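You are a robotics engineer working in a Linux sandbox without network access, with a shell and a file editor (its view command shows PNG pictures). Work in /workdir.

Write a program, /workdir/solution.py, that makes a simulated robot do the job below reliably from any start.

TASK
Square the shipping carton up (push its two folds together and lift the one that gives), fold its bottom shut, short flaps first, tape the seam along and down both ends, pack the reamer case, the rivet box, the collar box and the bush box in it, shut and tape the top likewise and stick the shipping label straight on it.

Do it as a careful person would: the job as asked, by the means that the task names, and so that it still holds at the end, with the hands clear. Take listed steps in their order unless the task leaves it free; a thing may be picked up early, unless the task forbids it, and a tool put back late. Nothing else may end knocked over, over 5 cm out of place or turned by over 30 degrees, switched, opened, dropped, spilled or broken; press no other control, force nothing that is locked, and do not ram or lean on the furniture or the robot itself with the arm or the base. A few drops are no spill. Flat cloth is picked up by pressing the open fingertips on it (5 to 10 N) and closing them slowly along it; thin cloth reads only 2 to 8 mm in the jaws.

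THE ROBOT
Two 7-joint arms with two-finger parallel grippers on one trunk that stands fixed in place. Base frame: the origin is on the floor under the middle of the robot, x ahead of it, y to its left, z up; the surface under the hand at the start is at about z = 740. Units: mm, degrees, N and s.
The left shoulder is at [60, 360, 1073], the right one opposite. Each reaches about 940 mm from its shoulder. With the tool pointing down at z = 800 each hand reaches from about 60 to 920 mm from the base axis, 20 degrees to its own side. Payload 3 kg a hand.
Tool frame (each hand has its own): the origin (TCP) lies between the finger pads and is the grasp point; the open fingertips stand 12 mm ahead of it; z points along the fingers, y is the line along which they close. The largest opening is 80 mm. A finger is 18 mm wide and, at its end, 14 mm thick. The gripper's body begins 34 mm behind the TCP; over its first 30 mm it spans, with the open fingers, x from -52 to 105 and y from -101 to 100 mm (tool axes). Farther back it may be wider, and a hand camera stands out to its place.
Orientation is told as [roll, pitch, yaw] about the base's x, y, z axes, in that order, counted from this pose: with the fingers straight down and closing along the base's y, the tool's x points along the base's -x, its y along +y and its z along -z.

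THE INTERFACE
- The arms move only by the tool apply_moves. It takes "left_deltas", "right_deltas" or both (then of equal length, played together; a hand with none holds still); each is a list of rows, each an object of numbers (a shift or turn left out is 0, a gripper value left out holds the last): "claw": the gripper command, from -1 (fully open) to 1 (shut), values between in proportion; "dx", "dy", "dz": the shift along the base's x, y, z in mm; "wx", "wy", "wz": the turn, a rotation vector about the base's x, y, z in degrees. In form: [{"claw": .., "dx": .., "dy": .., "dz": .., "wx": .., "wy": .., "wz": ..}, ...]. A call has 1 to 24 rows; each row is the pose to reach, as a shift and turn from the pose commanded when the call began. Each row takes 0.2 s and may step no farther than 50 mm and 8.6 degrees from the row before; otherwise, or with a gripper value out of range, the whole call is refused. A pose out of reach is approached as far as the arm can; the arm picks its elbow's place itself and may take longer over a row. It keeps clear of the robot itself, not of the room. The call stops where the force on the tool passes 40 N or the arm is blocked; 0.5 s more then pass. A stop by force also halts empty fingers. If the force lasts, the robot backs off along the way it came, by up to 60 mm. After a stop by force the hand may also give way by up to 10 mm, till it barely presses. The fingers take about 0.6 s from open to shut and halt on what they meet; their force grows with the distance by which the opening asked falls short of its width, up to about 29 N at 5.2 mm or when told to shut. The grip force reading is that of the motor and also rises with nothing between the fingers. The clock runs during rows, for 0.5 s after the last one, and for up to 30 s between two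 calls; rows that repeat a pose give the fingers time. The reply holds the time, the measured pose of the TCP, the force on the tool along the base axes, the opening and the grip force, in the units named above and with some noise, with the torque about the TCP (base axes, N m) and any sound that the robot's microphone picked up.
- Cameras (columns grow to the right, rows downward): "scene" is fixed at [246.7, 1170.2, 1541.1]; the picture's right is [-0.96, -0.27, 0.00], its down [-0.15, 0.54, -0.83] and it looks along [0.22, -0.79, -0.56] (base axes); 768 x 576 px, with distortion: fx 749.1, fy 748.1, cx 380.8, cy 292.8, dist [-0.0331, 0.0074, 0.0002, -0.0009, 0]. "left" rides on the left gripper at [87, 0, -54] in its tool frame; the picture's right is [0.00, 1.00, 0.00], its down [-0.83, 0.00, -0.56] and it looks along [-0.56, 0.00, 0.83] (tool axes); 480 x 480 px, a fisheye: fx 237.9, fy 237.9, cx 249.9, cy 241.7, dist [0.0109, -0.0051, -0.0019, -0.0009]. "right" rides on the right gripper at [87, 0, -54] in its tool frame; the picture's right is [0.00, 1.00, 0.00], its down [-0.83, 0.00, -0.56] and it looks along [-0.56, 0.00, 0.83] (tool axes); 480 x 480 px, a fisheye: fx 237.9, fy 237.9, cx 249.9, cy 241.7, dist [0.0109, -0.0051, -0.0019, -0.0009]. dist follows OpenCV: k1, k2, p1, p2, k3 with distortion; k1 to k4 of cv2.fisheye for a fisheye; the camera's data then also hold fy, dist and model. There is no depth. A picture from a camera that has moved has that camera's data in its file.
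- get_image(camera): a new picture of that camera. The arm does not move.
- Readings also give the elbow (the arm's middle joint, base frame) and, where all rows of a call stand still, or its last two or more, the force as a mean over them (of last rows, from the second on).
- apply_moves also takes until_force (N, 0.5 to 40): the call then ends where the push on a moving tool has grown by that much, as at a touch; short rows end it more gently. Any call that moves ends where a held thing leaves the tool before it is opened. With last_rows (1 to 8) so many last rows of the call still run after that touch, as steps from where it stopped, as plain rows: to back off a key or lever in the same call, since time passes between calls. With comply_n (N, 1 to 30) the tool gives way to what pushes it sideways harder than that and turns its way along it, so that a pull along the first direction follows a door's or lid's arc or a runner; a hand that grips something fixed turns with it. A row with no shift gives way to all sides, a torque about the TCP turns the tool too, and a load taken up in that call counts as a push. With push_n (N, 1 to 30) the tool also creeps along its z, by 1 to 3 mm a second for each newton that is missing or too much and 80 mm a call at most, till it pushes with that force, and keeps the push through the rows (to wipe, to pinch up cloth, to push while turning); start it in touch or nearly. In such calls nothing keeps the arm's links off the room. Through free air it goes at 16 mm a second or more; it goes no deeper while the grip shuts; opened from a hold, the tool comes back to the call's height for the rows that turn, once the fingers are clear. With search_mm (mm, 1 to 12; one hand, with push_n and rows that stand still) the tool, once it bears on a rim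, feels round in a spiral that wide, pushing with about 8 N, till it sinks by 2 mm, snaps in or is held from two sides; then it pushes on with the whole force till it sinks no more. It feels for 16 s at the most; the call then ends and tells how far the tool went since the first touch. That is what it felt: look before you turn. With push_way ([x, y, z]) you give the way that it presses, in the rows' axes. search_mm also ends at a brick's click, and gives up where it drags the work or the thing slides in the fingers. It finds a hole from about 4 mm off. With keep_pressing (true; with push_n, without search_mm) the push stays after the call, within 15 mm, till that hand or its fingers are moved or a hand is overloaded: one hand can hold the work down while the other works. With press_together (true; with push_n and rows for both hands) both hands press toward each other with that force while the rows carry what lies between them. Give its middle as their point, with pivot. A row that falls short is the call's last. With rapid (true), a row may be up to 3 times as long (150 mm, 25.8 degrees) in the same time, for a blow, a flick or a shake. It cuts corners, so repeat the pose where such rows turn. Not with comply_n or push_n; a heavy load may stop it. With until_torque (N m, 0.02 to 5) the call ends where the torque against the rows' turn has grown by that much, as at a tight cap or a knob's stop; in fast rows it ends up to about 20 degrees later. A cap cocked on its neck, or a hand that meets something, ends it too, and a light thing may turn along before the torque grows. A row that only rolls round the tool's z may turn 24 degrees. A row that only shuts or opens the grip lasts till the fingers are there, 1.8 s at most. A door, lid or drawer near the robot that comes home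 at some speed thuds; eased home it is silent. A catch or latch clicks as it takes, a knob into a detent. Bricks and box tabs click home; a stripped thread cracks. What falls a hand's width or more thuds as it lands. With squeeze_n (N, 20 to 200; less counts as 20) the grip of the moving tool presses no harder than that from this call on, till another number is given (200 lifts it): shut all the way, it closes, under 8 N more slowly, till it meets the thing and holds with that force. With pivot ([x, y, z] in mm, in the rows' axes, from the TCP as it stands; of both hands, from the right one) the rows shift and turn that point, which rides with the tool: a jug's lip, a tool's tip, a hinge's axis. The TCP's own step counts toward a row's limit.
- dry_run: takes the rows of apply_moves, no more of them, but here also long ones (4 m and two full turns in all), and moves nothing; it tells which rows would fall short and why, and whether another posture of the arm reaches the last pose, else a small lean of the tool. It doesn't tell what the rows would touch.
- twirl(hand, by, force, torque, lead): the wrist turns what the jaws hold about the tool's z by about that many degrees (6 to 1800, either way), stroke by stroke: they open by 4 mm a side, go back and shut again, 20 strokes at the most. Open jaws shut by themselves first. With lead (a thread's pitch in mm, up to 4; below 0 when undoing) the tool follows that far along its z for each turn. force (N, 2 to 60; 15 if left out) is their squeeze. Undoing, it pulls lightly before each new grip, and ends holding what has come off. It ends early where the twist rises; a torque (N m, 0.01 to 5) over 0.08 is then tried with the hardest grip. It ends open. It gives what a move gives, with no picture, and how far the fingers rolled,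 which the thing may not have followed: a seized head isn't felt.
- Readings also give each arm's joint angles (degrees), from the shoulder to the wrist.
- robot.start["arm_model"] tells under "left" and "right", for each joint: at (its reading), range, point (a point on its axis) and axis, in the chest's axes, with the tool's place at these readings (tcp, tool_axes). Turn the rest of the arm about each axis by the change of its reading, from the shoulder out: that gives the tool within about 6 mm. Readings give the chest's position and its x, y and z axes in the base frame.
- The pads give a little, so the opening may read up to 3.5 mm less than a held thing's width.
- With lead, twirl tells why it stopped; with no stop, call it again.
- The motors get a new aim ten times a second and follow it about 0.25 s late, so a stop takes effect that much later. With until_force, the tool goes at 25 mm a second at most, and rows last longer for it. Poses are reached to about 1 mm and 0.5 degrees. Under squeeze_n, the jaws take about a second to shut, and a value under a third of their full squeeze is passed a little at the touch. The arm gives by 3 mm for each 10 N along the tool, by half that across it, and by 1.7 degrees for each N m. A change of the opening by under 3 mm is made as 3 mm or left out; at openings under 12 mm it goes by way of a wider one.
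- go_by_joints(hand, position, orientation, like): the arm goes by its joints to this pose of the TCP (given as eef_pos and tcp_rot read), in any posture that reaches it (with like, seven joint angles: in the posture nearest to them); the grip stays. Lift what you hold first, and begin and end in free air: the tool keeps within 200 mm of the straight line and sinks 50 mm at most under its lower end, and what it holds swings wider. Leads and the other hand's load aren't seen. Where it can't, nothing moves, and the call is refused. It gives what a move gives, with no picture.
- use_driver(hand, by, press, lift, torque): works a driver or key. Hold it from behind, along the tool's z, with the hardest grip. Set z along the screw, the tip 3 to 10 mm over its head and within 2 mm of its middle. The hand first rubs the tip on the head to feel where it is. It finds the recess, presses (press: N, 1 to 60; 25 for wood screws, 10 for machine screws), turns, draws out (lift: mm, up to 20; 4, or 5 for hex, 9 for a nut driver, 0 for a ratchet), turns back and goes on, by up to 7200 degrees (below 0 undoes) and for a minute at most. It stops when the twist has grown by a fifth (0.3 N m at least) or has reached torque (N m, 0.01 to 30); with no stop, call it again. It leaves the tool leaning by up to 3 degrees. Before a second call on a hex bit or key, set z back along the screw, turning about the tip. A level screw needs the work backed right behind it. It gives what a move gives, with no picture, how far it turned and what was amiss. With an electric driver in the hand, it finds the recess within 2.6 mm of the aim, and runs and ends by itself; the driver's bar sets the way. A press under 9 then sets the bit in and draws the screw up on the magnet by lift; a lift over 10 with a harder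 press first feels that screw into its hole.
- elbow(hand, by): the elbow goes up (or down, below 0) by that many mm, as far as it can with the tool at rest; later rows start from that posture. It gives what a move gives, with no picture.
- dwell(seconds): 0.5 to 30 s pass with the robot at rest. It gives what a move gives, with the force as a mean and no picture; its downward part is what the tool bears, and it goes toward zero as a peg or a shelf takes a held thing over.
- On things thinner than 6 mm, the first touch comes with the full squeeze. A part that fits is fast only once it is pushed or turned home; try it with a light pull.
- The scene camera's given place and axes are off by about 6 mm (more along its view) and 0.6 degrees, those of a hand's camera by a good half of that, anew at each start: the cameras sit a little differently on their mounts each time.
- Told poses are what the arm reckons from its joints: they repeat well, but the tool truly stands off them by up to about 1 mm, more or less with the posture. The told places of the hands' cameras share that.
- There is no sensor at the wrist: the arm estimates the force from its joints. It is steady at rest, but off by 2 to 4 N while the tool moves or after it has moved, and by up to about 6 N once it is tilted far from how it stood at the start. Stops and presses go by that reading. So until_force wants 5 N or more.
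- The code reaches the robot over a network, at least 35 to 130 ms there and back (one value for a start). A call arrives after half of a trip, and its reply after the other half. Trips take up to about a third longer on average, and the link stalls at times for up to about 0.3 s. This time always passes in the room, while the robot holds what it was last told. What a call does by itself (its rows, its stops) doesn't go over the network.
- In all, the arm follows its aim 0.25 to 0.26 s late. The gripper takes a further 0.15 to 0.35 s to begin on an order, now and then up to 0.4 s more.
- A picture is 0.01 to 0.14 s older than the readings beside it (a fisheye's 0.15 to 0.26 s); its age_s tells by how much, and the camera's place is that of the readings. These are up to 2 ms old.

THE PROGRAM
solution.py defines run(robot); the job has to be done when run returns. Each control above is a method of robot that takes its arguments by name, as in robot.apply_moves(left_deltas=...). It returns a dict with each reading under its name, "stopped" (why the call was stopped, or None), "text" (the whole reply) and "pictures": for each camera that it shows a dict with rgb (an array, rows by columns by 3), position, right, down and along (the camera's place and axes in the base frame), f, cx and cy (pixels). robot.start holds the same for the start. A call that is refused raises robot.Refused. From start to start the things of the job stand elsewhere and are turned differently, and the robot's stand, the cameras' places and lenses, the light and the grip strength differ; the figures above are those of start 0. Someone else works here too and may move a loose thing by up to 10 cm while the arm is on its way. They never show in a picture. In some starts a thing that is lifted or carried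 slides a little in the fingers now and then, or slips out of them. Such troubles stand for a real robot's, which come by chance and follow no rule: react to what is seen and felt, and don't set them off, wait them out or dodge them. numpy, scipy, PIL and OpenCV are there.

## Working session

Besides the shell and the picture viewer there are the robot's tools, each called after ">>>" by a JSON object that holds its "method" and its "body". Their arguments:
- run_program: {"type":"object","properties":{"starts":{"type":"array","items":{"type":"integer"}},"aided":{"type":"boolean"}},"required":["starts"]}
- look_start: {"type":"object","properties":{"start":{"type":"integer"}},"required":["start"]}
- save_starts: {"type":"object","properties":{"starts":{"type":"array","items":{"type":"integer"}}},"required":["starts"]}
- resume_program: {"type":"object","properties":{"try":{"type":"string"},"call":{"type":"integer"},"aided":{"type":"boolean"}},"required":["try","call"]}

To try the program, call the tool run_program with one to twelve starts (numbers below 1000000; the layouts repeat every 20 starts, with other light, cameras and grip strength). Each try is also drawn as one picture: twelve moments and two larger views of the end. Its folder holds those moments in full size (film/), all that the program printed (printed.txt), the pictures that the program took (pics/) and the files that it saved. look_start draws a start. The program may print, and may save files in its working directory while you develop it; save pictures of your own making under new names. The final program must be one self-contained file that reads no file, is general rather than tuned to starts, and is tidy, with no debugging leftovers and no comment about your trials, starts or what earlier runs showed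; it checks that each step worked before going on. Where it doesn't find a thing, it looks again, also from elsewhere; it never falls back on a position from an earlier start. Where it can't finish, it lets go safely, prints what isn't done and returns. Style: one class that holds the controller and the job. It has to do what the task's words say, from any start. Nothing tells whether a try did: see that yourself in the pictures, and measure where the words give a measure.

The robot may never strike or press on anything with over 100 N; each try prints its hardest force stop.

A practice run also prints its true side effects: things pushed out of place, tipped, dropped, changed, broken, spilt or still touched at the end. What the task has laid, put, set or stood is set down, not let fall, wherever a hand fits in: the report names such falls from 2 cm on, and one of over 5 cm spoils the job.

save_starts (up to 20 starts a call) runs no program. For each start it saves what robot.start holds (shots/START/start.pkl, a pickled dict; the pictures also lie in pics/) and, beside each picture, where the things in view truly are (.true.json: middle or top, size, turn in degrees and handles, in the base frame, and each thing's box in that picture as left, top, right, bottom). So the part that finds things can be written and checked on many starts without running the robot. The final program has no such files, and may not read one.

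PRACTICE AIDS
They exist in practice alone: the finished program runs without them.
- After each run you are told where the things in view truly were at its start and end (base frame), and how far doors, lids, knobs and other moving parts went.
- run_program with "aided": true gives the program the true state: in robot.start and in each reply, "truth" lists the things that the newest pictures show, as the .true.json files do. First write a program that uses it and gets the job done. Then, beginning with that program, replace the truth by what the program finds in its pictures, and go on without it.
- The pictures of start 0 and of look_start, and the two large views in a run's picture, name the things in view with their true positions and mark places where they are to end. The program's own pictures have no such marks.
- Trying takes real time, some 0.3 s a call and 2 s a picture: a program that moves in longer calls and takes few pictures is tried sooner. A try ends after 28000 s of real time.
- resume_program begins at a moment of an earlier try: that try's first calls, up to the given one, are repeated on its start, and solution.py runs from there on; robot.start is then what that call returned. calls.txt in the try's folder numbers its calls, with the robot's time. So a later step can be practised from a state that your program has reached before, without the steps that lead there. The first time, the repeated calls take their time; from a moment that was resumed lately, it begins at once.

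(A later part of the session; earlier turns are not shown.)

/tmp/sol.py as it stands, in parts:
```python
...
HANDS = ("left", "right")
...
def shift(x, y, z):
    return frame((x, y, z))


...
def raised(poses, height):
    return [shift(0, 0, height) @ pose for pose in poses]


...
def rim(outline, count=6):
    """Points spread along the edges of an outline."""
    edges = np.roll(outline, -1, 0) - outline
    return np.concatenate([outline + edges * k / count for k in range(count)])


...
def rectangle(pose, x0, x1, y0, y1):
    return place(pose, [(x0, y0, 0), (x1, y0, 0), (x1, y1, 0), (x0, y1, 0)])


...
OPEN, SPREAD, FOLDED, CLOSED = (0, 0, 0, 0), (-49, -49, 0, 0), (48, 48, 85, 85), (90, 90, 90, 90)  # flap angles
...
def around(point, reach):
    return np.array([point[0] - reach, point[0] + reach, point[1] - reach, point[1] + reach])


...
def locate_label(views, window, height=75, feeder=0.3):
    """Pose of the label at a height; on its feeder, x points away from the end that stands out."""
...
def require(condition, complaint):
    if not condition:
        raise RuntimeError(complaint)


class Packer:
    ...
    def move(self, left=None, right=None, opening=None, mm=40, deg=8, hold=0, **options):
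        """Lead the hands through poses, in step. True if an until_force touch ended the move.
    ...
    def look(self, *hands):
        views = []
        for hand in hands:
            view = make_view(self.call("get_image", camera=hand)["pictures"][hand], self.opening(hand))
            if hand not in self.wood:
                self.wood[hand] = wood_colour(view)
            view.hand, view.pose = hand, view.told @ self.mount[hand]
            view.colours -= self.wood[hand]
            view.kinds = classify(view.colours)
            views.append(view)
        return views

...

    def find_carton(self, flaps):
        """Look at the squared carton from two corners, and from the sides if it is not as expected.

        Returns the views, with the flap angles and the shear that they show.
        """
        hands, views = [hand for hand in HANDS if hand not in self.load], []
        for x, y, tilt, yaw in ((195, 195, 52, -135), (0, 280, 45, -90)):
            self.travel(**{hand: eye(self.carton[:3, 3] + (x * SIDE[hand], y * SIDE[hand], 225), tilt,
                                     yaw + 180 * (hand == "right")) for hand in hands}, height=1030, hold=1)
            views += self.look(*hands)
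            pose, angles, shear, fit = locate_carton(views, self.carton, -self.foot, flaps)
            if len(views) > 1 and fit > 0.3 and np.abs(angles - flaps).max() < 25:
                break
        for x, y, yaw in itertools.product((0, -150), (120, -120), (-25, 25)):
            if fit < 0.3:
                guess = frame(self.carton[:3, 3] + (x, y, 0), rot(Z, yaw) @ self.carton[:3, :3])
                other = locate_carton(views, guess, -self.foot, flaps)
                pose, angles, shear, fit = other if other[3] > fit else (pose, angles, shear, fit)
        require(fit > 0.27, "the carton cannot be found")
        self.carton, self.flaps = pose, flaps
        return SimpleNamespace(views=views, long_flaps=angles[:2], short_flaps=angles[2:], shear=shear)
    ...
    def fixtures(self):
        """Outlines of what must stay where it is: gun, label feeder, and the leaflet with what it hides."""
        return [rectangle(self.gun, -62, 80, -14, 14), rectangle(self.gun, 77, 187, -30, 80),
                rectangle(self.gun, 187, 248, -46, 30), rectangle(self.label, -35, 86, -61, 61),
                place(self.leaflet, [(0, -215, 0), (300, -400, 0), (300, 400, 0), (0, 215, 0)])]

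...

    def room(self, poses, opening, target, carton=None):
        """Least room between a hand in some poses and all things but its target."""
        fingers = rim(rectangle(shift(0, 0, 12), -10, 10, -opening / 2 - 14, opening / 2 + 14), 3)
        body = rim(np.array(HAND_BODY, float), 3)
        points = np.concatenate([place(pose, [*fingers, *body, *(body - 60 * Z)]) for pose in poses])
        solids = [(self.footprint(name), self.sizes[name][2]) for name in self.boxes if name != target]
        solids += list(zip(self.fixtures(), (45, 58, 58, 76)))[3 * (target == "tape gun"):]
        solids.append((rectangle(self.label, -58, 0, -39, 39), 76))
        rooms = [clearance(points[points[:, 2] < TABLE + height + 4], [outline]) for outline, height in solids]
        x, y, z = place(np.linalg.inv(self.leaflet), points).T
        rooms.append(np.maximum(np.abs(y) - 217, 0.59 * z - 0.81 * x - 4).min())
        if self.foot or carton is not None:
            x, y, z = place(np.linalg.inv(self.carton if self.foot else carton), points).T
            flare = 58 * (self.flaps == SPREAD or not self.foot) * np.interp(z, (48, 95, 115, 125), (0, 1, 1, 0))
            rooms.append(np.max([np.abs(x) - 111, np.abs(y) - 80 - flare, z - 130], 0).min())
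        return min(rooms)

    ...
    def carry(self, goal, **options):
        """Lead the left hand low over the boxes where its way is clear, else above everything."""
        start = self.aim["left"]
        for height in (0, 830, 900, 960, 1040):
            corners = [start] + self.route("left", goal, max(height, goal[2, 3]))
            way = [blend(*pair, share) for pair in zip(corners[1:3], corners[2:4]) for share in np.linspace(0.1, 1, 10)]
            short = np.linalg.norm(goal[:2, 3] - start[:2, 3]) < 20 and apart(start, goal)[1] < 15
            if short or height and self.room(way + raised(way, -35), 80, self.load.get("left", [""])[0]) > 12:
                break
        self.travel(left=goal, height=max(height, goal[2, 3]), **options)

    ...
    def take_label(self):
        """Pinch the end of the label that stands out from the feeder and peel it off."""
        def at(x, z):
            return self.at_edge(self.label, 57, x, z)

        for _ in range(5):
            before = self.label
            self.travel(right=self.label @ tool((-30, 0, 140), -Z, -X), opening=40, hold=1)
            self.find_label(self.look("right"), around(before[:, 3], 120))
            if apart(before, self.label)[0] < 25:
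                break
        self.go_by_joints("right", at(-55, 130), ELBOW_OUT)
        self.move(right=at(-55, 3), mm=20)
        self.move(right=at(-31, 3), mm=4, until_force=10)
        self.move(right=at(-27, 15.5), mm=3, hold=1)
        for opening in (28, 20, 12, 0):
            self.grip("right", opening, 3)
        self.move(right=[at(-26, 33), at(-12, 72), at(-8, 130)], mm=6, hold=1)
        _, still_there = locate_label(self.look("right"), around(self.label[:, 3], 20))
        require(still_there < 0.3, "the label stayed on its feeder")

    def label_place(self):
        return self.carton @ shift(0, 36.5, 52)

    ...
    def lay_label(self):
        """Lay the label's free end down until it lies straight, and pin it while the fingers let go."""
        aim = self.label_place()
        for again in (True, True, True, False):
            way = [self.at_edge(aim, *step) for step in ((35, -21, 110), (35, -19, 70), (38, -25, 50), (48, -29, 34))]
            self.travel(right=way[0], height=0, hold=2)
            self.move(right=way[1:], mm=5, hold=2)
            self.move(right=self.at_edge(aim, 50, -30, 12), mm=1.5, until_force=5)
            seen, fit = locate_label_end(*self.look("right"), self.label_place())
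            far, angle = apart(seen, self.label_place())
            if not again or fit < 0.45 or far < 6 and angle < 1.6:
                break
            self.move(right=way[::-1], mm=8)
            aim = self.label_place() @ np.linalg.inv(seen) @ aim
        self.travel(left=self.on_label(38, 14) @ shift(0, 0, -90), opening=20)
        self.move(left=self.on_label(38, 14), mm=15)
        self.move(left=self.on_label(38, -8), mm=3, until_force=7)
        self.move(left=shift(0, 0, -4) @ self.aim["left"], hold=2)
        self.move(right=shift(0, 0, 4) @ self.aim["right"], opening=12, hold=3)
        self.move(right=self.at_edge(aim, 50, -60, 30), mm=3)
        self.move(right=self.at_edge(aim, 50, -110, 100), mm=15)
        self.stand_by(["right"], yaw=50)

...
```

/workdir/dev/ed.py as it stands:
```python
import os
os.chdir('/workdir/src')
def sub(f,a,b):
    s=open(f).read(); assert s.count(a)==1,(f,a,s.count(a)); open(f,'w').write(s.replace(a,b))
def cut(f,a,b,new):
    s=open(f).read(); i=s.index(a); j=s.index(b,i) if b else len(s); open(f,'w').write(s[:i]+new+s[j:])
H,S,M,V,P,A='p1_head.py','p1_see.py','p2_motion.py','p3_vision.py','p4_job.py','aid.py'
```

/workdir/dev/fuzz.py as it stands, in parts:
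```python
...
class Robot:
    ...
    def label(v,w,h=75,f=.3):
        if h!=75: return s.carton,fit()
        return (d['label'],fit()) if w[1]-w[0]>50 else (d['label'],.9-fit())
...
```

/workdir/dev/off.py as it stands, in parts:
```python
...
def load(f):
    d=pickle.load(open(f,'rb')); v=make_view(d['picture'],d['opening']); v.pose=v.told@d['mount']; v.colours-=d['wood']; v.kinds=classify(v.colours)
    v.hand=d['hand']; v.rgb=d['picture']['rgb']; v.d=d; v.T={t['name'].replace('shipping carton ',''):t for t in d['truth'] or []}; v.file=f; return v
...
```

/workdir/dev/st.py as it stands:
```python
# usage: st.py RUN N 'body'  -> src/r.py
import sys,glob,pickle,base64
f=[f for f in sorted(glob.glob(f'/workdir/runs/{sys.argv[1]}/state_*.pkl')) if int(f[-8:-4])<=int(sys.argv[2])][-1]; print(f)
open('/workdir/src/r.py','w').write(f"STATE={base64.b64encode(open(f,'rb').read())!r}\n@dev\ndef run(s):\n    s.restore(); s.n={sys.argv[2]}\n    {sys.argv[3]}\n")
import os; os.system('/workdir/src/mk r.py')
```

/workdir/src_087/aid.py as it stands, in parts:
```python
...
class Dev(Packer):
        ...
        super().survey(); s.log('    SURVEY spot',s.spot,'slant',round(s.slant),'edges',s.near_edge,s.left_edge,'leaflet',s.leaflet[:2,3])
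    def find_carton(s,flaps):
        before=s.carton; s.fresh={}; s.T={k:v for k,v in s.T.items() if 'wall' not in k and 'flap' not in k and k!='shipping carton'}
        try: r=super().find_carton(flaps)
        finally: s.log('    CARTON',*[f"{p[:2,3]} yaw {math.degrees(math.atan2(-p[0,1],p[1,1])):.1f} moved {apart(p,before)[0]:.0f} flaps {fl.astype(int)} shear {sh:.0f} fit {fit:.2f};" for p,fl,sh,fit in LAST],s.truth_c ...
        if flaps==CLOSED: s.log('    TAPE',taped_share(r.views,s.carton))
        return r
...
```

```bash
cd /workdir/src; cat p1_see.py
```

```text
# -------------------------------------------------------------------- pictures

def fisheye(lens, local):
    """Pixels of points given in a camera's frame."""
    off_axis = np.hypot(local[..., 0], local[..., 1]) + 1e-9
    angle = np.arctan2(off_axis, local[..., 2])
    bent = angle * np.polyval([*lens["dist"][::-1], 1], np.minimum(angle, 1.2) ** 2) / off_axis
    return local[..., :2] * bent[..., None] * (lens["f"], lens["fy"]) + (lens["cx"], lens["cy"])


def pixels(view, points):
    return fisheye(view.lens, (np.asarray(points, float) - view.pose[:3, 3]) @ view.pose[:3, :3])


def read(image, where):
    """Values of an image at pixels of any shape; zero outside it."""
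    flat = np.asarray(where, np.float32).reshape(-1, 2)
    padded = np.resize(flat, (len(flat) // 512 + 1, 512, 2))
    values = cv2.remap(image, padded, None, cv2.INTER_LINEAR).reshape(-1, *image.shape[2:])
    return values[:len(flat)].reshape(*np.shape(where)[:-1], *image.shape[2:])


def ground(x0, x1, y0, y1, step, z=TABLE):
    """Grid of points on a level plane; rows go along x, columns along y."""
    x, y = np.meshgrid(np.arange(x0, x1, step), np.arange(y0, y1, step), indexing="ij")
    return np.stack([x, y, np.full(x.shape, z)], -1).astype(float)


def ramp(values, low, high):
    return np.clip((values - low) / (high - low), 0, 1)


def unhidden(lens, shape, opening):
    """One where a hand's camera sees the room, zero on the hand itself and outside the lens."""
    rows, columns = np.indices(shape)
    across = columns - shape[1] / 2
    mask = (np.hypot(columns - lens["cx"], rows - lens["cy"]) < 256) & (rows < 394 - across ** 2 / 950)
    mask = mask.astype(np.float32)
    for side in (-1, 1):
        finger = [(x, side * (opening / 2 + y), z) for x in (-13, 13)
                  for y, z in ((-2, 14), (15, 14), (-2, -36), (36 - opening / 6, -36), (22, -6))]
        outline = fisheye(lens, place(np.linalg.inv(CAMERA), finger))
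        cv2.fillConvexPoly(mask, cv2.convexHull(np.round(outline).astype(np.int32)), 0)
    return mask


def make_view(picture, opening):
    """A hand camera's picture with its pose and its log colours: red/green, green/blue, brightness."""
    told = frame(picture["position"], np.stack([picture[axis] for axis in ("right", "down", "along")], 1))
    lens = {key: picture[key] for key in ("f", "fy", "cx", "cy", "dist")}
    red, green, blue = np.log(picture["rgb"].astype(np.float32) + 4).transpose(2, 0, 1)
    return SimpleNamespace(told=told, pose=told, lens=lens, seen=unhidden(lens, red.shape, opening), slopes={},
                           colours=np.dstack([red - green, green - blue, (red + green + blue) / 3]))


def wood_colour(view):
    """Colour of the table in a view from above; the card on it is a little greener."""
    colours = read(view.colours, pixels(view, ground(380, 620, -450, 450, 5))).reshape(-1, 3)
    colours = colours[(np.abs(colours[:, :2] - (0.22, 0.3)) < 0.2).all(1)]
    redness = colours[:, 0] - 0.6 * colours[:, 1]
    return np.median(colours[redness > np.percentile(redness, 40)], 0)


def classify(colours):
    """Maps from 0 to 1 of what the pixels show, given their colours relative to the table's."""
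    u, v, light = colours.transpose(2, 0, 1)
    cool, red = ramp(-u - v, 0.18, 0.38), ramp(u - v, 0.3, 0.5)
    blue, green = ramp(-v, 0.38, 0.5), np.minimum(ramp(-u, 0.25, 0.4), ramp(v, -0.2, -0.1))
    orange = np.minimum(ramp(u, 0.12, 0.26), ramp(v, 0.03, 0.15))
    thing, pale = np.maximum.reduce([cool, red, orange]), cool * (1 - np.maximum(blue, green))
    greener = cv2.GaussianBlur(0.6 * v - u, (0, 0), 1)
    return {"thing": thing, "red": red, "blue": blue, "green": green, "orange": orange, "pale": pale,
            "white": pale * ramp(light, -0.6, 0), "dark": ramp(-light, 0.5, 1),
            "card": (1 - thing) * ramp(greener, 0.006, 0.03), "wood": (1 - thing) * ramp(-greener, -0.03, -0.006)}


def lookup(values, window, step):
    return lambda points: read(values, (points[..., ::-1] - (window[2], window[0])) / step)


def chart(views, kinds, heights, window, step=2.0, closed=1):
    """Map over the table: +0.5 where the views show one of the kinds at all heights, -0.5 where not."""
    grid = ground(*window, step)
    total = weight = 1e-6
    for view in views:
        image = np.minimum(sum(view.kinds[kind] for kind in kinds), 1) - 0.5
        image = cv2.morphologyEx(image, cv2.MORPH_CLOSE, np.ones((closed, closed)))
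        where = [pixels(view, grid + height * Z) for height in heights]
        share = (np.min([read(view.seen, spots) for spots in where], 0)
                 * (300 / np.linalg.norm(grid - view.pose[:3, 3], axis=2)) ** 4)
        total = total + share * np.min([read(image, spots) for spots in where], 0)
        weight = weight + share
    return lookup(cv2.GaussianBlur((total / (weight + 1e-3)).astype(np.float32), (0, 0), 1.2), window, step)


def covered(outlines, window, step=3.0):
    """Map over the table that is one inside the outlines."""
    values = np.zeros(ground(*window, step).shape[:2], np.float32)
    for outline in outlines:
        cv2.fillConvexPoly(values, np.int32((outline[:, 1::-1] - (window[2], window[0])) / step + 0.5), 1)
    return lookup(values, window, step)


def laid(trials, points):
    """Points of a pattern, laid out at each trial of x, y and yaw."""
    pattern = np.asarray(points, float).view(complex)[:, 0]
    spots = (trials[:, :1] + 1j * trials[:, 1:2]) + np.exp(1j * np.radians(trials[:, 2:3])) * pattern
    return spots[..., None].view(float)


def border(x0, x1, y0, y1, grown=0.0, spacing=12):
    """Points along the sides of a rectangle, moved outward by grown."""
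    xs, ys = (np.linspace(a + 4, b - 4, round((b - a) / spacing) + 1) for a, b in ((x0, x1), (y0, y1)))
    return np.array([(x, y) for x in xs for y in (y0 - grown, y1 + grown)]
                    + [(x, y) for y in ys for x in (x0 - grown, x1 + grown)])


def circle(x, y, radius):
    return np.array([(x + radius * cos(angle), y + radius * sin(angle)) for angle in range(0, 360, 15)])


def search(score, start, reach, step, rounds=4):
    """The best trial and its score on a grid round start, refined in rounds."""
    best, reach, step = (np.array(values, float) for values in (start, reach, step))
    for _ in range(rounds):
        axes = [middle + size * np.arange(-count, count + 1)
                for middle, size, count in zip(best, step, np.ceil(reach / step - 1e-6))]
        trials = np.stack(np.meshgrid(*axes), -1).reshape(-1, len(best))
        scores = np.concatenate([score(part) for part in np.array_split(trials, len(trials) // 2000 + 1)])
        best, reach, step = trials[scores.argmax()], 1.2 * step * (reach > 0), step / 2.5
    return best, scores.max()


def match(terms, window, yaw, yaw_reach, step=5, yaw_step=10, rounds=4):
    """Best x, y, yaw in a window for terms of weight, chart and pattern, and the score there."""
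    def score(trials):
        return sum(weight * values(laid(trials, pattern)).mean(1) for weight, values, pattern in terms)

    x0, x1, y0, y1 = window
    return search(score, ((x0 + x1) / 2, (y0 + y1) / 2, yaw), ((x1 - x0) / 2, (y1 - y0) / 2, yaw_reach),
                  (step, step, yaw_step), rounds)


def around(point, reach):
    return np.array([point[0] - reach, point[0] + reach, point[1] - reach, point[1] + reach])


def widened(window, margin):
    return np.add(window, (-margin, margin, -margin, margin))


def features(view):
    """Rays to the marks that a view shows on the table, their looks and whether they lie on wood."""
    grid = ground(200, 950, -650, 650, 1.25, TABLE + 10)
    where = pixels(view, grid)
    grey = read(view.colours[..., 2], where)
    grey = 128 + 220 * (cv2.GaussianBlur(grey, (0, 0), 0.8) - cv2.GaussianBlur(grey, (0, 0), 12))
    usable = (read(view.seen, where) > 0.99) & (np.linalg.norm(grid - view.pose[:3, 3], axis=2) < 750)
    keys, looks = cv2.SIFT_create(2500, contrastThreshold=0.01).detectAndCompute(
        np.clip(grey, 0, 255).astype(np.uint8), cv2.erode(usable.astype(np.uint8), np.ones((9, 9))))
    spots = np.array([key.pt for key in keys])
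    rays = (read(grid.astype(np.float32), spots) - view.pose[:3, 3]) @ view.pose[:3, :3]
    wood = read(cv2.blur(read(view.kinds["wood"], where), (21, 21)), spots) > 0.8
    return rays / np.linalg.norm(rays, axis=1, keepdims=True), looks, wood


def meet(first, first_rays, second, second_rays):
    """By how many pixels the rays from two camera poses miss each other, and at what height."""
    a, b = first_rays @ first[:3, :3].T, second_rays @ second[:3, :3].T
    normal, base = np.cross(a, b), second[:3, 3] - first[:3, 3]
    size = np.linalg.norm(normal, axis=1) + 1e-9
    along_a, along_b = ((np.cross(base, ray) * normal).sum(1) / size ** 2 for ray in (b, a))
    return 240 * (normal @ base) / size / np.hypot(along_a, along_b), first[2, 3] + along_a * a[:, 2]


def true_mounts(views):
    """Small corrections of the cameras' told poses that make their views agree with each other."""
    pairs = []
    for (one, marks), (other, others) in itertools.combinations([(view, features(view)) for view in views], 2):
        a, b = np.array([(best.queryIdx, best.trainIdx) for best, second
                         in cv2.BFMatcher().knnMatch(marks[1], others[1], 2)
                         if best.distance < 0.85 * second.distance], int).reshape(-1, 2).T
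        miss, height = meet(one.told, marks[0][a], other.told, others[0][b])
        fits = (np.abs(miss) < 8) & (np.abs(height - TABLE - 35) < 65)
        pairs.append((one, marks[0][a[fits]], other, others[0][b[fits]], marks[2][a[fits]]))

    def mounts(values):
        return {hand: frame(3 * part[:3], rot(part[3:], 0.35)) for hand, part in zip(HANDS, values.reshape(2, 6))}

    def misfit(values):
        mount, parts = mounts(values), [1.5 * values]
        for one, rays, other, others, wood in pairs:
            miss, height = meet(one.told @ mount[one.hand], rays, other.told @ mount[other.hand], others)
            parts += [miss, 0.25 * (height[wood] - TABLE)]
        return np.concatenate(parts)

    values = np.zeros(12)
    for scale in (2, 0.8, 0.4):
        values = least_squares(misfit, values, loss="cauchy", f_scale=scale).x
    return mounts(values)


def locate_box(views, name, window, size, taken):
    """Pose of the top of a box that lies with the given size, and how well it fits, up to 1."""
    length, width, height = size
    outline, colour = (-length / 2, length / 2, -width / 2, width / 2), COLOURS[name]
    area, heights = widened(window, 80), (1, height)
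    step = 3 if window[1] - window[0] > 300 else 1.5
    own, thing = (chart(views, kinds, heights, area, step, 5) for kinds in ({"pale", colour}, ["thing"]))
    edge, core = border(*outline, -3), border(*outline, -10, 20)
    terms = [(0.6, own, edge), (0.4, own, core), (-1, thing, border(*outline, 3)), (-1, covered(taken, area), core)]
    if colour != "pale":
        terms.append((0.3, chart(views, [colour], heights[1:], area, step), edge))
    (x, y, yaw), score = match(terms, window, 0, 85)
    return level(x, y, TABLE + height, yaw), score


def locate_gun(views, window):
    """Pose of the tape gun and how well it fits. Turned over, it shows its side plate instead of its hub."""
    area = widened(window, 250)
    handle, low_handle, hub = (chart(views, ["red"], heights, area) for heights in ((22, 36), (14, 28), (58,)))
    plate = chart(views, ["pale"], [57], area)
    right_way = [(0.5, handle, border(-60, 60, -11, 11, -3)), (-0.5, handle, border(-60, 60, -11, 11, 3)),
                 (0.5, hub, circle(*GUN_ROLL[:2], 33)), (-0.5, hub, circle(*GUN_ROLL[:2], 41))]
    turned_over = [(0.5, low_handle, border(-60, 35, -11, 11, -3)), (-0.5, low_handle, border(-60, 35, -11, 11, 3)),
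                   *((0.5 * side, plate, rim(PLATE + side * PLATE_EDGE)) for side in (1, -1))]
    found = []
    for terms, height, roll in ((right_way, 29, 0), (turned_over, 21, 180)):
        (x, y, yaw), score = match(terms, window, 0, 178, 7, 5, 5)
        found.append((level(x, y, TABLE + height, yaw) @ turn(X, roll), score))
    return max(found, key=lambda option: option[1])


def locate_tilted_gun(views, window):
    """Pose of the tape gun however it has come to rest on the table, and how well it fits."""
    def ring(radius, z):
        return np.insert(circle(*GUN_ROLL[:2], radius)[::3], 2, z, 1)

    axis = np.outer(np.arange(-54, 31, 14), X)
    beside = np.concatenate([axis[::2] + off for off in (24 * Y, -24 * Y, 32 * Z, -32 * Z)] + [np.outer((-70, -80), X)])
    plates = {side: np.insert(rim((PLATE + 2 * side * PLATE_EDGE) * (1, -1), 2), 2, -29, 1) for side in (1, -1)}
    terms = [(1, "red", axis, 0), (-0.7, "red", beside, 0), (1, "orange", ring(46, 0), 0),
             (1, "red", ring(28, 29), 1), (-1, "red", ring(47, 29), 1),
             (0.5, "pale", plates[1], -1), (-0.5, "pale", plates[-1], -1)]  # the last figure tells which side shows it
    hull = np.concatenate([ring(55, 29), ring(55, -29), [(-60, 0, 0), (245, -44, 25), (245, -44, -25)]])

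    def score(origins, axes):
        total = 0
        for view, (weight, kind, pattern, side) in itertools.product(views, terms):
            where = pixels(view, origins[:, None] + np.einsum("nij,kj->nki", axes, pattern))
            facing = ramp(side * ((view.pose[:3, 3] - origins) * axes[:, :, 2]).sum(1), 30, 80) if side else 1
            total += weight * facing * (read(view.kinds[kind], where) * read(view.seen, where)).mean(1)
        return total / len(views) - np.abs(origins[:, 2] + (axes[:, 2] @ hull.T).min(1) - TABLE) / 100

    space = np.concatenate([ground(*window, 10, TABLE + height).reshape(-1, 3) for height in range(15, 260, 10)])
    redness = sum(read(view.kinds["red"] * view.seen, pixels(view, space)) for view in views)
    chance = np.random.default_rng(0)
    origins = np.repeat(space[np.argsort(-redness)[:500]], 60, 0)
    axes = Rotation.random(len(origins), random_state=chance).as_matrix()
    for spread in np.geomspace(14, 1.5, 14):
        best = np.repeat(np.argsort(-score(origins, axes))[:round(spread ** 2)], round(4000 / spread ** 2))
        steps = chance.normal(0, spread, (len(best), 6)) * chance.random((len(best), 1))
        origins = origins[best] + steps[:, :3]
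        axes = axes[best] @ Rotation.from_rotvec(steps[:, 3:] * (5, 1, 1), degrees=True).as_matrix()
    scores = score(origins, axes)
    return frame(origins[scores.argmax()], axes[scores.argmax()]), scores.max()


def held_at(view, hand_pose):
    """Where along its handle the fingers hold the gun, and how far the handle lies from their camera.

    The handle's end comes into view if it has slid, and it looks the wider the nearer it is.
    """
    def red(points):
        return read(view.kinds["red"], pixels(view, place(hand_pose, points)))

    camera = place(np.linalg.inv(hand_pose), view.pose[:3, 3])
    band = red(camera + ground(-0.25, 0.26, -0.8, 0.8, 0.005, 1)) > 0.9
    width = sum(np.cumsum(half - 0.3, 1).argmax(1) + 1 for half in (band[:, 160:], band[:, 159::-1])) * 0.005
    xs = np.arange(103)
    back = np.array([[(x, y, 13 * np.sign(87 - x)) for y in (-6, 0, 6)] for x in xs])
    bare = (red(back).max(1) < 0.3) & (pixels(view, place(hand_pose, back[:, 1]))[:, 1] > 3)
    return xs[bare][0] - 62 if bare.any() else GUN_GRIP, 22 / max(0.2, np.percentile(width, (35, 45, 55, 65)).mean())


def locate_label(views, window, height=75, feeder=0.3):
    """Pose of the label at a height; on its feeder, x points away from the end that stands out."""
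    area = widened(window, 110)
    white, dark = (chart(views, [kind], [height], area, 1.5) for kind in ("white", "dark"))
    terms = [(0.8, white, border(-57, 57, -38, 38, -3)), (-0.8, white, border(-57, 57, -38, 38, 3)),
             (feeder, dark, border(-33, 85, -60, 60, -7))]
    (x, y, yaw), score = match(terms, window, 0, 80, 5, 8)
    return level(x, y, TABLE + height, yaw), score


def locate_label_end(view, expected):
    """Pose of a label that is still held by one end, from the part that lies on the carton."""
    window = around(expected[:, 3], 36)
    white = chart([view], ["white"], [expected[2, 3] - TABLE], widened(window, 80), 1)
    inner, outer = (border(-10, 57, -38, 38, grown, 6) for grown in (-2.5, 2.5))
    terms = [(0.8, white, inner[inner[:, 0] > -7]), (-0.8, white, outer[outer[:, 0] > -7])]
    (x, y, yaw), score = match(terms, window, yaw_of(expected), 36, 3, 4)
    return level(x, y, expected[2, 3], yaw), score


def locate_flat(views, window):
    """Pose of the flat carton; the dark slots between its flaps tell which way round it lies."""
    area = widened(window, 230)
    card, dark = chart(views, ["card"], [7], area, 2.5), chart(views, ["dark"], [10], area, 2.5)
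    terms = [(0.5 * side, card, border(-180, 180, -126, 126, -side * grown, 25))
             for side in (-1, 1) for grown in (4, 12)]
    (x, y, yaw), score = match(terms, window, -90, 88, 10, 5, 5)
    slots = [(x, y) for x in range(-34, -25, 2) for y in range(-120, 121, 8) if abs(y) > 58]
    yaw += 180 * dark(laid(np.array([(x, y, yaw), (x, y, yaw + 180)]), slots)).mean(1).argmax()
    return level(x, y, TABLE, yaw) @ shift(-75, 0, 0), score


def locate_leaflet(views, window):
    """Middle of the line on which the leaning leaflet stands."""
    base, face = (chart(views, ["thing"], [height], widened(window, 260), 3) for height in (0, 40))
    along, ends = np.linspace(-200, 200, 21), np.array([-1, 1])
    terms = [(0.6, base, [(5, y) for y in along]), (-0.6, base, [(-5, y) for y in along]),
             (0.2, face, [(29, y) for y in 204 * ends]), (-0.2, face, [(22, y) for y in 217 * ends]),
             (0.2, base, [(6, y) for y in 204 * ends]), (-0.2, base, [(4, y) for y in 217 * ends])]
    (x, y, yaw), score = match(terms, window, 0, 24, 6, 2)
    return level(x, y, TABLE, yaw), score


def table_edges(views, leaflet):
    """The x of the table's near edge and the y of its left edge."""
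    grid = ground(120, leaflet[0, 3] - 30, -400, 750, 4)
    top = chart(views, ["thing"], [0], (100, 900, -420, 770), 4)(grid[..., :2]) < 0
    near = np.argmax(np.cumsum(0.5 - top[:, :180].mean(1))) + 1
    left = np.argmax(np.cumsum(top[near:].mean(0) - 0.5))
    return grid[near, 0, 0], grid[0, left, 1]


def eye(point, tilt, yaw):
    """Tool pose with the camera at point, tilted from straight down toward the direction yaw."""
    axes = rot(Z, yaw) @ rot(Y, 34 - tilt) @ DOWN
    return frame(np.asarray(point, float) - axes @ CAMERA[:3, 3], axes)


def carton_panels(foot, flaps, shear=0.0):
    """Corners of the four walls, down to foot, and of their upper flaps, folded in by the given angles."""
    walls, leaves = [], []
    for (outward, distance, half, hinge), angle in zip(WALLS, flaps):
        across, top = np.cross(Z, outward), distance * outward + hinge * Z
        low, tip = distance * outward + foot * Z, top + 75 * (cos(angle) * Z - sin(angle) * outward)
        walls.append([top - half * across, low - half * across, low + half * across, top + half * across])
        leaves.append([end + side * (half - 3) * across for end, side in ((top, -1), (tip, -1), (tip, 1), (top, 1))])
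    panels = np.array(walls + leaves)
    panels[..., 0] += panels[..., 1] * sin(shear)
    return panels


def in_sight(camera, points, panels):
    """Which points no panel hides from a camera."""
    rays = points - camera
    hidden = np.zeros(len(points), bool)
    for first, second, _, last in panels:
        normal = np.cross(second - first, last - first)
        share = ((first - camera) @ normal) / (rays @ normal + 1e-9)
        within = (camera + share[:, None] * rays - first) @ np.linalg.pinv([second - first, last - first])
        hidden |= ((np.abs(within - 0.5) < 0.5).all(1) & (share > 0)
                   & ((1 - share) * np.linalg.norm(rays, axis=1) > 9))
    return ~hidden


def edge_points(panels, spacing):
    """Points along the free edges of panels, and the direction of the edge at each."""
    points, ways = [], []
    for start, end in zip(panels[:, :3].reshape(-1, 3), panels[:, 1:].reshape(-1, 3)):
        length = np.linalg.norm(end - start)
        count = max(2, round(length / spacing))
        points.append(start + np.outer((np.arange(count) + 0.5) / count, end - start))
        ways.append(np.tile((end - start) / length, (count, 1)))
    return np.concatenate(points), np.concatenate(ways)


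def slopes(view, blur):
    """Steps in colour and brightness across the columns and the rows of a view."""
    image = cv2.GaussianBlur(view.colours * np.float32((2, 2, 1)), (0, 0), blur) * (blur / 3.2)
    return [cv2.Sobel(image, cv2.CV_32F, *order) * view.seen[..., None] for order in ((1, 0), (0, 1))]


def edge_score(views, blur, panels, chosen, spacing=12):
    """Function that tells how well edges show in the views, for trials that shift and turn the panels."""
    points, ways = edge_points(panels[chosen], spacing)
    middle, parts = panels[:4].mean((0, 1)), []
    for view in views:
        shown = in_sight(view.pose[:3, 3], points, panels) & (read(view.seen, pixels(view, points)) > 0.5)
        along = pixels(view, points[shown] + ways[shown]) - pixels(view, points[shown])
        if blur not in view.slopes:
            view.slopes[blur] = slopes(view, blur)
        parts.append((view, points[shown] - middle * (1, 1, 0), along / np.linalg.norm(along, axis=1, keepdims=True)))

    def score(trials):
        total = 0
        for view, spots, along in parts:
            level_part = laid(trials + (*middle[:2], 0), np.ascontiguousarray(spots[:, :2]))
            where = pixels(view, np.dstack([level_part, np.broadcast_to(spots[:, 2], level_part.shape[:2])]))
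            right, down = (read(image, where) for image in view.slopes[blur])
            across = np.linalg.norm(right * along[:, 1:] - down * along[:, :1], axis=2)
            lengthwise = np.linalg.norm(right * along[:, :1] + down * along[:, 1:], axis=2)
            strength = np.maximum(across - lengthwise, 0)
            total = total + (strength / (strength + 0.2)).sum(1)
        return total / (sum(len(spots) for _, spots, _ in parts) + 10)

    return score


def locate_carton(views, guess, foot, expected, reach=110):
    """Pose, flap angles and shear of the squared carton, and how well its edges show."""
    pose, flaps, shear, still = guess, np.array(expected, float), 0.0, np.zeros((1, 3))

    def score(blur, chosen=slice(None), spacing=12):
        return edge_score(views, blur, place(pose, carton_panels(foot, flaps, shear)), chosen, spacing)

    for blur, far, turned, step in ((3, reach, 4 + reach / 5, 7), (1.5, 8, 3, 2), (0.8, 3, 1.5, 1)):
        (x, y, yaw), fit = search(score(blur, spacing=8 * blur), (0, 0, 0), (far, far, turned),
                                  (step, step, step / 2), 3)
        pose = frame(pose[:3, 3] + (x, y, 0), rot(Z, yaw) @ pose[:3, :3])
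        if blur < 1:
            break
        for index in range(4):
            options = expected[index] + np.arange(-24, 25, 3) if blur > 2 else np.arange(-90, 93, 2)
            scores = []
            for flaps[index] in options:
                scores.append(score(blur, [4 + index])(still)[0])
            flaps[index] = options[np.argmax(scores - 0.2 * ramp(np.abs(options - expected[index]), 10, 35))]
        options = shear + np.arange(-4, 5) * blur / 1.5
        scores = []
        for shear in options:
            scores.append(score(blur)(still)[0])
        shear = options[np.argmax(scores)]
    return pose, flaps, shear, fit


def taped_share(views, carton):
    """Least share of tape seen on the near and far half of the seam and down each end."""
    def taped(view, strip):
        points = place(carton, [[(x, y, z) for y in (-62, -50, -12, -4, 4, 12, 50, 62)] for x, z in strip])
        warmth = read(view.colours, pixels(view, points)) @ (1, 1, 0)
        return np.median(warmth[:, 2:6], 1) - np.median(warmth[:, [0, 1, 6, 7]], 1) > 0.08

    shares = []
    for end in (1, -1):
        facing = max(views, key=lambda view: end * place(np.linalg.inv(carton), view.pose[:3, 3])[0])
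        shares.append(taped(facing, [(end * 108, z) for z in range(8, 45, 6)]).mean())
        shares.append(np.any([taped(view, [(end * x, 53) for x in range(5, 100, 10)]) for view in views], 0).mean())
    return min(shares)


def seen_inside(view, carton, name):
    """Area in square millimetres that shows a box's colour within the carton's walls."""
    points = place(carton, ground(-100, 101, -70, 71, 2, 20).reshape(-1, 3))
    return 4 * read(view.kinds[COLOURS[name]] * view.seen, pixels(view, points)).sum()
```

```bash
cd /workdir/dev; cp -r ../src ../src_089; python3 - <<'E'
from ed import *
# 1. draw the label back from the leaflet before crossing
sub(P,'''        self.move(right=[at(-26, 33), at(-12, 72), at(-8, 130)], mm=6, hold=1)
        _, still_there = locate_label(self.look("right"), around(self.label[:, 3], 20))
        require(still_there < 0.3, "the label stayed on its feeder")
''','''        self.move(right=[at(-26, 33), at(-12, 72), at(-8, 130)], mm=6, hold=1)
        _, still_there = locate_label(self.look("right"), around(self.label[:, 3], 20))
        require(still_there < 0.3, "the label stayed on its feeder")
        short_of_leaflet = self.fixtures()[4][:, 0].min() - 100
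        self.move(right=shift(min(0, short_of_leaflet - self.aim["right"][0, 3]), 0, 0) @ self.aim["right"])
''')
# 2. look again after peeling the label back
sub(P,'''            self.move(right=way[::-1], mm=8)
            aim = self.label_place() @ np.linalg.inv(seen) @ aim
''','''            self.move(right=way[::-1], mm=8)
            self.find_carton(CLOSED, ["left"])
            aim = self.label_place() @ np.linalg.inv(seen) @ aim
''')
sub(V,'''    def find_carton(self, flaps):''','''    def find_carton(self, flaps, hands=HANDS):''')
sub(V,'''        hands, views = [hand for hand in HANDS if hand not in self.load], []
''','''        views = []
''')
sub(A,'''    def find_carton(s,flaps):''','''    def find_carton(s,flaps,*a):''')
sub(A,'''super().find_carton(flaps)''','''super().find_carton(flaps,*a)''')
# 3. the held box counts
sub(P,'''    def room(self, poses, opening, target, carton=None):
        """Least room between a hand in some poses and all things but its target."""
        fingers = rim(rectangle(shift(0, 0, 12), -10, 10, -opening / 2 - 14, opening / 2 + 14), 3)
''','''    def room(self, poses, opening, target, carton=None, overhang=10):
        """Least room between a hand in some poses, with what overhangs its fingers, and all but its target."""
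        fingers = rim(rectangle(shift(0, 0, 12), -overhang, overhang, -opening / 2 - 14, opening / 2 + 14), 3)
''')
sub(P,'''        start = self.aim["left"]
        for height in (0, 830, 900, 960, 1040):
''','''        start, (name, _) = self.aim["left"], self.load.get("left", (None, None))
        opening, overhang = (self.opening("left"), self.sizes[name][0] / 2 + 16) if name else (80, 10)
        for height in (0, 830, 900, 960, 1040):
''')
sub(P,'''self.room(way + raised(way, -35), 80, self.load.get("left", [""])[0]) > 12:''','''self.room(way + raised(way, -35), opening, name, overhang=overhang) > 12:''')
E
grep -n "find_carton" ../src/p*.py | wc -l; cd ..; grep -n "STEP\|LABELEND" runs/089_start210/log.txt | tail -8;  grep -n "STEP" runs/086_start101/log.txt | tail -5; cat dev/lf.py; cat dev/fuzz.py | head -80
```

```text
14
295:STEP fold #287
313:STEP tape #305
364:STEP stow_gun #355
367:STEP stick_label #357
384:    LABELEND [0.3 0.8 0. ] -1.7 0.61
389:    LABELEND [-0.5  0.3  0. ] 0.0 0.58
399:STEP press_label #389
411:STEP stand_by #401
297:STEP tape #291
347:STEP stow_gun #340
350:STEP stick_label #342
382:STEP press_label #374
394:STEP stand_by #386
import pickle,glob,sys,numpy as np
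for run in sys.argv[2:]:
  for d0 in sorted(glob.glob(f'/workdir/runs/{run}*')):
    last=None; out=[]
    for f in sorted(glob.glob(d0+'/v_*.pkl')):
        d=pickle.load(open(f,'rb'))
        for t in d['truth'] or []:
            if t['name']==sys.argv[1]:
                c=(*t['centre'],t['yaw'])
                if last is None or np.abs(np.subtract(c,last[0])).max()>1: out.append((last and last[1],f.split('/')[-1][2:-4],c))
                last=c,f.split('/')[-1][2:-4]
    if len(out)>1: print(d0.split('/')[-1],*out,sep='\n   ')
"""fake robot with random faults; reports exceptions and lines never run"""
import sys,glob,pickle,random,traceback,io,contextlib as cl,copy,numpy as np
src=''.join(open(f).read() for f in sorted(glob.glob('/workdir/src/p[1-4]*.py'))); G={}
open('/tmp/sol.py','w').write(src); code=compile(src,'/tmp/sol.py','exec'); exec(code,G); globals().update({k:v for k,v in G.items() if not k.startswith('__')})
D=pickle.load(open('/workdir/dev/scenes.pkl','rb')); hit=set()
mon=sys.monitoring; mon.use_tool_id(1,'c')
def line(c,n):
    if c.co_filename=='/tmp/sol.py': hit.add(n)
    return mon.DISABLE
mon.register_callback(1,mon.events.LINE,line); mon.set_events(1,mon.events.LINE)
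class Refused(Exception): pass
class Robot:
    Refused=Refused
    def __init__(s,p):
        s.p=p; s.T={'left':frame((412,342,1057),DOWN),'right':frame((588,13,1084),DOWN)}; s.o={h:80. for h in HANDS}; s.n=0; s.start=s.reply(); s.f=0
    def reply(s,stopped=None):
        s.n+=1; r=dict(stopped=stopped,text='',heard=random.choice(['','snap']),pictures={h:None for h in HANDS})
        for h in HANDS:
            r.update({h+'_eef_pos':s.T[h][:3,3].tolist(),h+'_tcp_rot':Rotation.from_matrix(s.T[h][:3,:3]@DOWN).as_euler('xyz',degrees=True).tolist(),h+'_opening':s.o[h],h+'_grip_force':0,h+'_torque':[0,0,0],
              h+'_ft_force':[0,(s.n%3)*9*SIDE[h]*(1 if random.random()<.9 else -1) if 0 else 0,0],h+'_joint angles':[0,0,random.choice([0,50]),0,0,0,0],h+'_elbow':[0,0,random.choice([1300,1380])]})
        if getattr(s,'pinch',0): r['left_ft_force']=[0,9,0]; r['right_ft_force']=[0,-9,0]
        return r
    def apply_moves(s,until_force=None,**k):
        f=sys._getframe(1); names=[]
        while f: names.append(f.f_code.co_name); L=f.f_locals if f.f_code.co_name in('pick','tip_over') else locals().get('L'); f=f.f_back
        s.pinch='tip_over' in names and 'free' in L and random.random()>s.p
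        import json; json.dumps(k)
        for h in HANDS:
            rows=k.get(h+'_deltas')
            if not rows: continue
            assert 1<=len(rows)<=24; last=np.zeros(6)
            for r in rows:
                v=np.array([r[a] for a in('dx','dy','dz','wx','wy','wz')]); assert np.isfinite(v).all()
                assert np.linalg.norm(v[:3]-last[:3])<=50.001 and apart(frame(axes=rot(last[3:],1)),frame(axes=rot(v[3:],1)))[1]<=8.601,(names,v,last); last=v; assert -1<=r.get('claw',0)<=1
            s.T[h]=frame(s.T[h][:3,3]+v[:3],rot(v[3:],1)@s.T[h][:3,:3])
            if 'claw' in r:
                s.o[h]=40*(1-r['claw'])
                if s.o[h]==0 and random.random()>s.p: s.o[h]=L['grasp'].span if 'pick' in names else (54 if 'tip_gun' in names else 22) if 'grasp_gun' in names else 0
        if random.random()<s.p/12:
            if random.random()<.5: s.o={h:0 for h in HANDS}
            return s.reply('stopped in row 1: the held thing left the tool; x')
        if random.random()<s.p/6 and len(rows or k.get('left_deltas') or k['right_deltas'])>1:
            r=s.reply(); r['text']='x\nleft hand out of reach, approached as far as the arm can: row %d (row 3: the arm is stretched; short by 11.0 mm'%len(rows or k.get('left_deltas') or k['right_deltas']); return r
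        if until_force and (any(n in names for n in('feel_roller','drag','lower'))!=(random.random()<s.p/2)): return s.reply('the force changed by as much as was asked; x')
        return s.reply()
    def get_image(s,camera): return s.reply()
    def dwell(s,seconds): return s.reply()
    def elbow(s,hand,by): float(by); return s.reply()
    def go_by_joints(s,hand,position,orientation,like):
        if random.random()<s.p: raise Refused('no')
        s.T[hand]=frame(position,Rotation.from_euler('xyz',orientation,degrees=True).as_matrix()@DOWN); return s.reply()
def trial(k,p):
    d=copy.deepcopy(D[k]); R=Robot(p); s=Packer(R); bad=lambda q=1:random.random()<p*q
    jog=lambda T,q=1:level(*(T[:2,3]+np.random.uniform(-70,70,2)),T[2,3],yaw_of(T)+random.uniform(-30,30)) if bad(q) else T
    G['make_view']=lambda *a:SimpleNamespace(told=np.eye(4),colours=np.zeros(3)); G['wood_colour']=lambda v:0; G['classify']=lambda c:0
    G['true_mounts']=lambda v:{h:np.eye(4) for h in HANDS}; G['table_edges']=lambda *a:(d['near_edge'],d['left_edge'])
    fit=lambda:0.1 if bad() else .8
    G['locate_leaflet']=lambda *a:(d['leaflet'],fit()); G['locate_flat']=lambda *a:(jog(d['carton'] if s.carton is None else s.carton),fit())
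    def box(v,name,w,size,taken):
        T=jog(s.boxes.get(name,d['boxes'][name]),.5); return level(*T[:2,3],TABLE+size[2],yaw_of(T)),fit()*(1 if size==BOXES[name] else random.uniform(0,1.5))
    def gun(*a):
        T=d['gun'] if s.gun is None else s.gun
        if 'tape gun' in s.tumbled and bad(3): T=level(random.uniform(350,650),random.uniform(-450,-150),769,random.uniform(-180,180))@turn(X,random.choice([0,180]))
        return jog(T,.5),fit()
    def tilted(*a):
        T=level(random.uniform(350,650),random.uniform(-450,-150),769,random.uniform(-180,180))@turn(X,random.choice([0,180,90,-80]))
        return T,fit()
    G['locate_tilted_gun']=tilted; G['locate_label_end']=lambda v,e:(e@shift(0,12,0) if bad(3) else e,fit())
    def label(v,w,h=75,f=.3):
        if h!=75: return s.carton,fit()
        return (d['label'],fit()) if w[1]-w[0]>50 else (d['label'],.9-fit())
    G.update(locate_box=box,locate_gun=gun,locate_label=label,held_at=lambda *a:(random.choice([20,-30]) if bad() else GUN_GRIP,40+random.random()),taped_share=lambda *a:1-bad(),seen_inside=lambda *a:400*bad(3),
      locate_carton=lambda v,g,foot,e,*a:(g@shift(30,0,0) if bad() else g,np.array(e,float)+40*bad(.5),0.,fit()))
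    out=io.StringIO(); lg=s.let_go
    def let_go():
        if not isinstance(sys.exc_info()[1],(RuntimeError,Refused)): print(traceback.format_exc()[-700:],file=sys.stderr)
        lg()
    s.let_go=let_go
    with cl.redirect_stdout(out): s.work()
    return R.n,out.getvalue().splitlines()
```

```bash
cd /workdir/dev; python3 st.py 089_start210 357 "s.work(10); s.pic('scene')"
```

```text
/workdir/runs/089_start210/state_0357.pkl
```

>>> {"method": "resume_program", "body": {"try": "089_start210", "call": 357, "aided": true}}

```text
start 210: the program ran to its end; ended at 844 s after 44 calls; force stops 0; side effects: none; picture: runs/090_start210/film.png
truly, at the start (base frame, mm): reamer case middle [553.0, 458.0, 752.0], turned -26.0 degrees; shipping carton inside top [517.0, 10.0, 818.0], turned -138.0 degrees; rivet box middle [421.0, 272.0, 758.0], turned 112.0 degrees; collar box middle [565.0, 241.0, 758.0], turned 65.0 degrees; bush box middle [425.0, 373.0, 757.0], turned 178.0 degrees; shipping label middle [730.0, -305.0, 815.0], turned -105.0 degrees; shipping carton back wall middle [436.0, -124.0, 751.0], turned to 178.0 degrees (shut 90.0, open 0.0); shipping carton back bottom flap middle [376.0, -58.0, 751.0], turned to 0.0 degrees (shut 90.0, open 0.0); shipping carton right wall middle [413.0, -144.0, 744.0], turned to 2.0 degrees (shut 90.0, open 0.0); shipping carton back top flap middle [496.0, -190.0, 751.0], turned to 0.0 degrees (shut 90.0, open 0.0); shipping carton left wall middle [570.0, -3.0, 748.0], turned to 2.0 degrees (shut 90.0, open 0.0); shipping carton front bottom flap middle [488.0, 42.0, 742.0], turned to 0.0 degrees (shut 90.0, open 0.0); shipping carton right bottom flap middle [357.0, -81.0,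 744.0], turned to -0.0 degrees (shut 90.0, open 0.0); shipping carton left bottom flap middle [513.0, 60.0, 748.0], turned to 0.0 degrees (shut 90.0, open 0.0); shipping carton front top flap middle [607.0, -90.0, 742.0], turned to 0.0 degrees (shut 90.0, open 0.0); shipping carton right top flap middle [471.0, -207.0, 744.0], turned to -0.0 degrees (shut 90.0, open 0.0)
truly, at the end (base frame, mm): shipping carton middle [559.0, 132.0, 792.0], turned 0.0 degrees; shipping label middle [561.0, 93.0, 845.0], turned -90.0 degrees; red tape gun middle [504.0, -390.0, 769.0], turned 1.0 degrees; shipping carton front top flap middle [559.0, 94.0, 843.0], turned to 90.0 degrees (shut 90.0, open 0.0); shipping carton back top flap middle [562.0, 17.0, 843.0], turned to 89.7 degrees (shut 90.0, open 0.0); shipping carton back wall middle [562.0, -21.0, 792.0], turned to 91.3 degrees (shut 90.0, open 0.0); label feeder middle [755.0, -311.0, 777.0], turned -105.0 degrees; shipping carton left top flap middle [491.0, 57.0, 839.0], turned to 89.7 degrees (shut 90.0, open 0.0); shipping carton right top flap middle [629.0, 55.0, 839.0], turned to 89.7 degrees (shut 90.0, open 0.0); shipping carton left wall middle [453.0, 56.0, 792.0], turned to 88.7 degrees (shut 90.0, open 0.0)
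truly, parts that move: shipping carton back wall turns from 90 (shut) to 0 (open) degrees: 178 at the start, 45.1 to 178 on the way, 91.3 at the end; shipping carton back bottom flap turns from 90 (shut) to 0 (open) degrees: 0 at the start, -89.9 to 90.3 on the way, 90 at the end; shipping carton right wall turns from 90 (shut) to 0 (open) degrees: 2 at the start, 2 to 134.9 on the way, 88.7 at the end; shipping carton back top flap turns from 90 (shut) to 0 (open) degrees: 0 at the start, -89.5 to 90.1 on the way, 89.7 at the end; shipping carton left wall turns from 90 (shut) to 0 (open) degrees: 2 at the start, 2 to 134.9 on the way, 88.7 at the end; shipping carton front bottom flap turns from 90 (shut) to 0 (open) degrees: 0 at the start, -90.4 to 90.3 on the way, 90 at the end; shipping carton right bottom flap turns from 90 (shut) to 0 (open) degrees: -0 at the start, -0 to 102.3 on the way, 89.7 at the end; shipping carton left bottom flap turns from 90 (shut) to 0 (open) degrees: 0 at the start, 0 to 101.3 on the way, 89.7 at the end
The carton is packed, taped and labelled.
```

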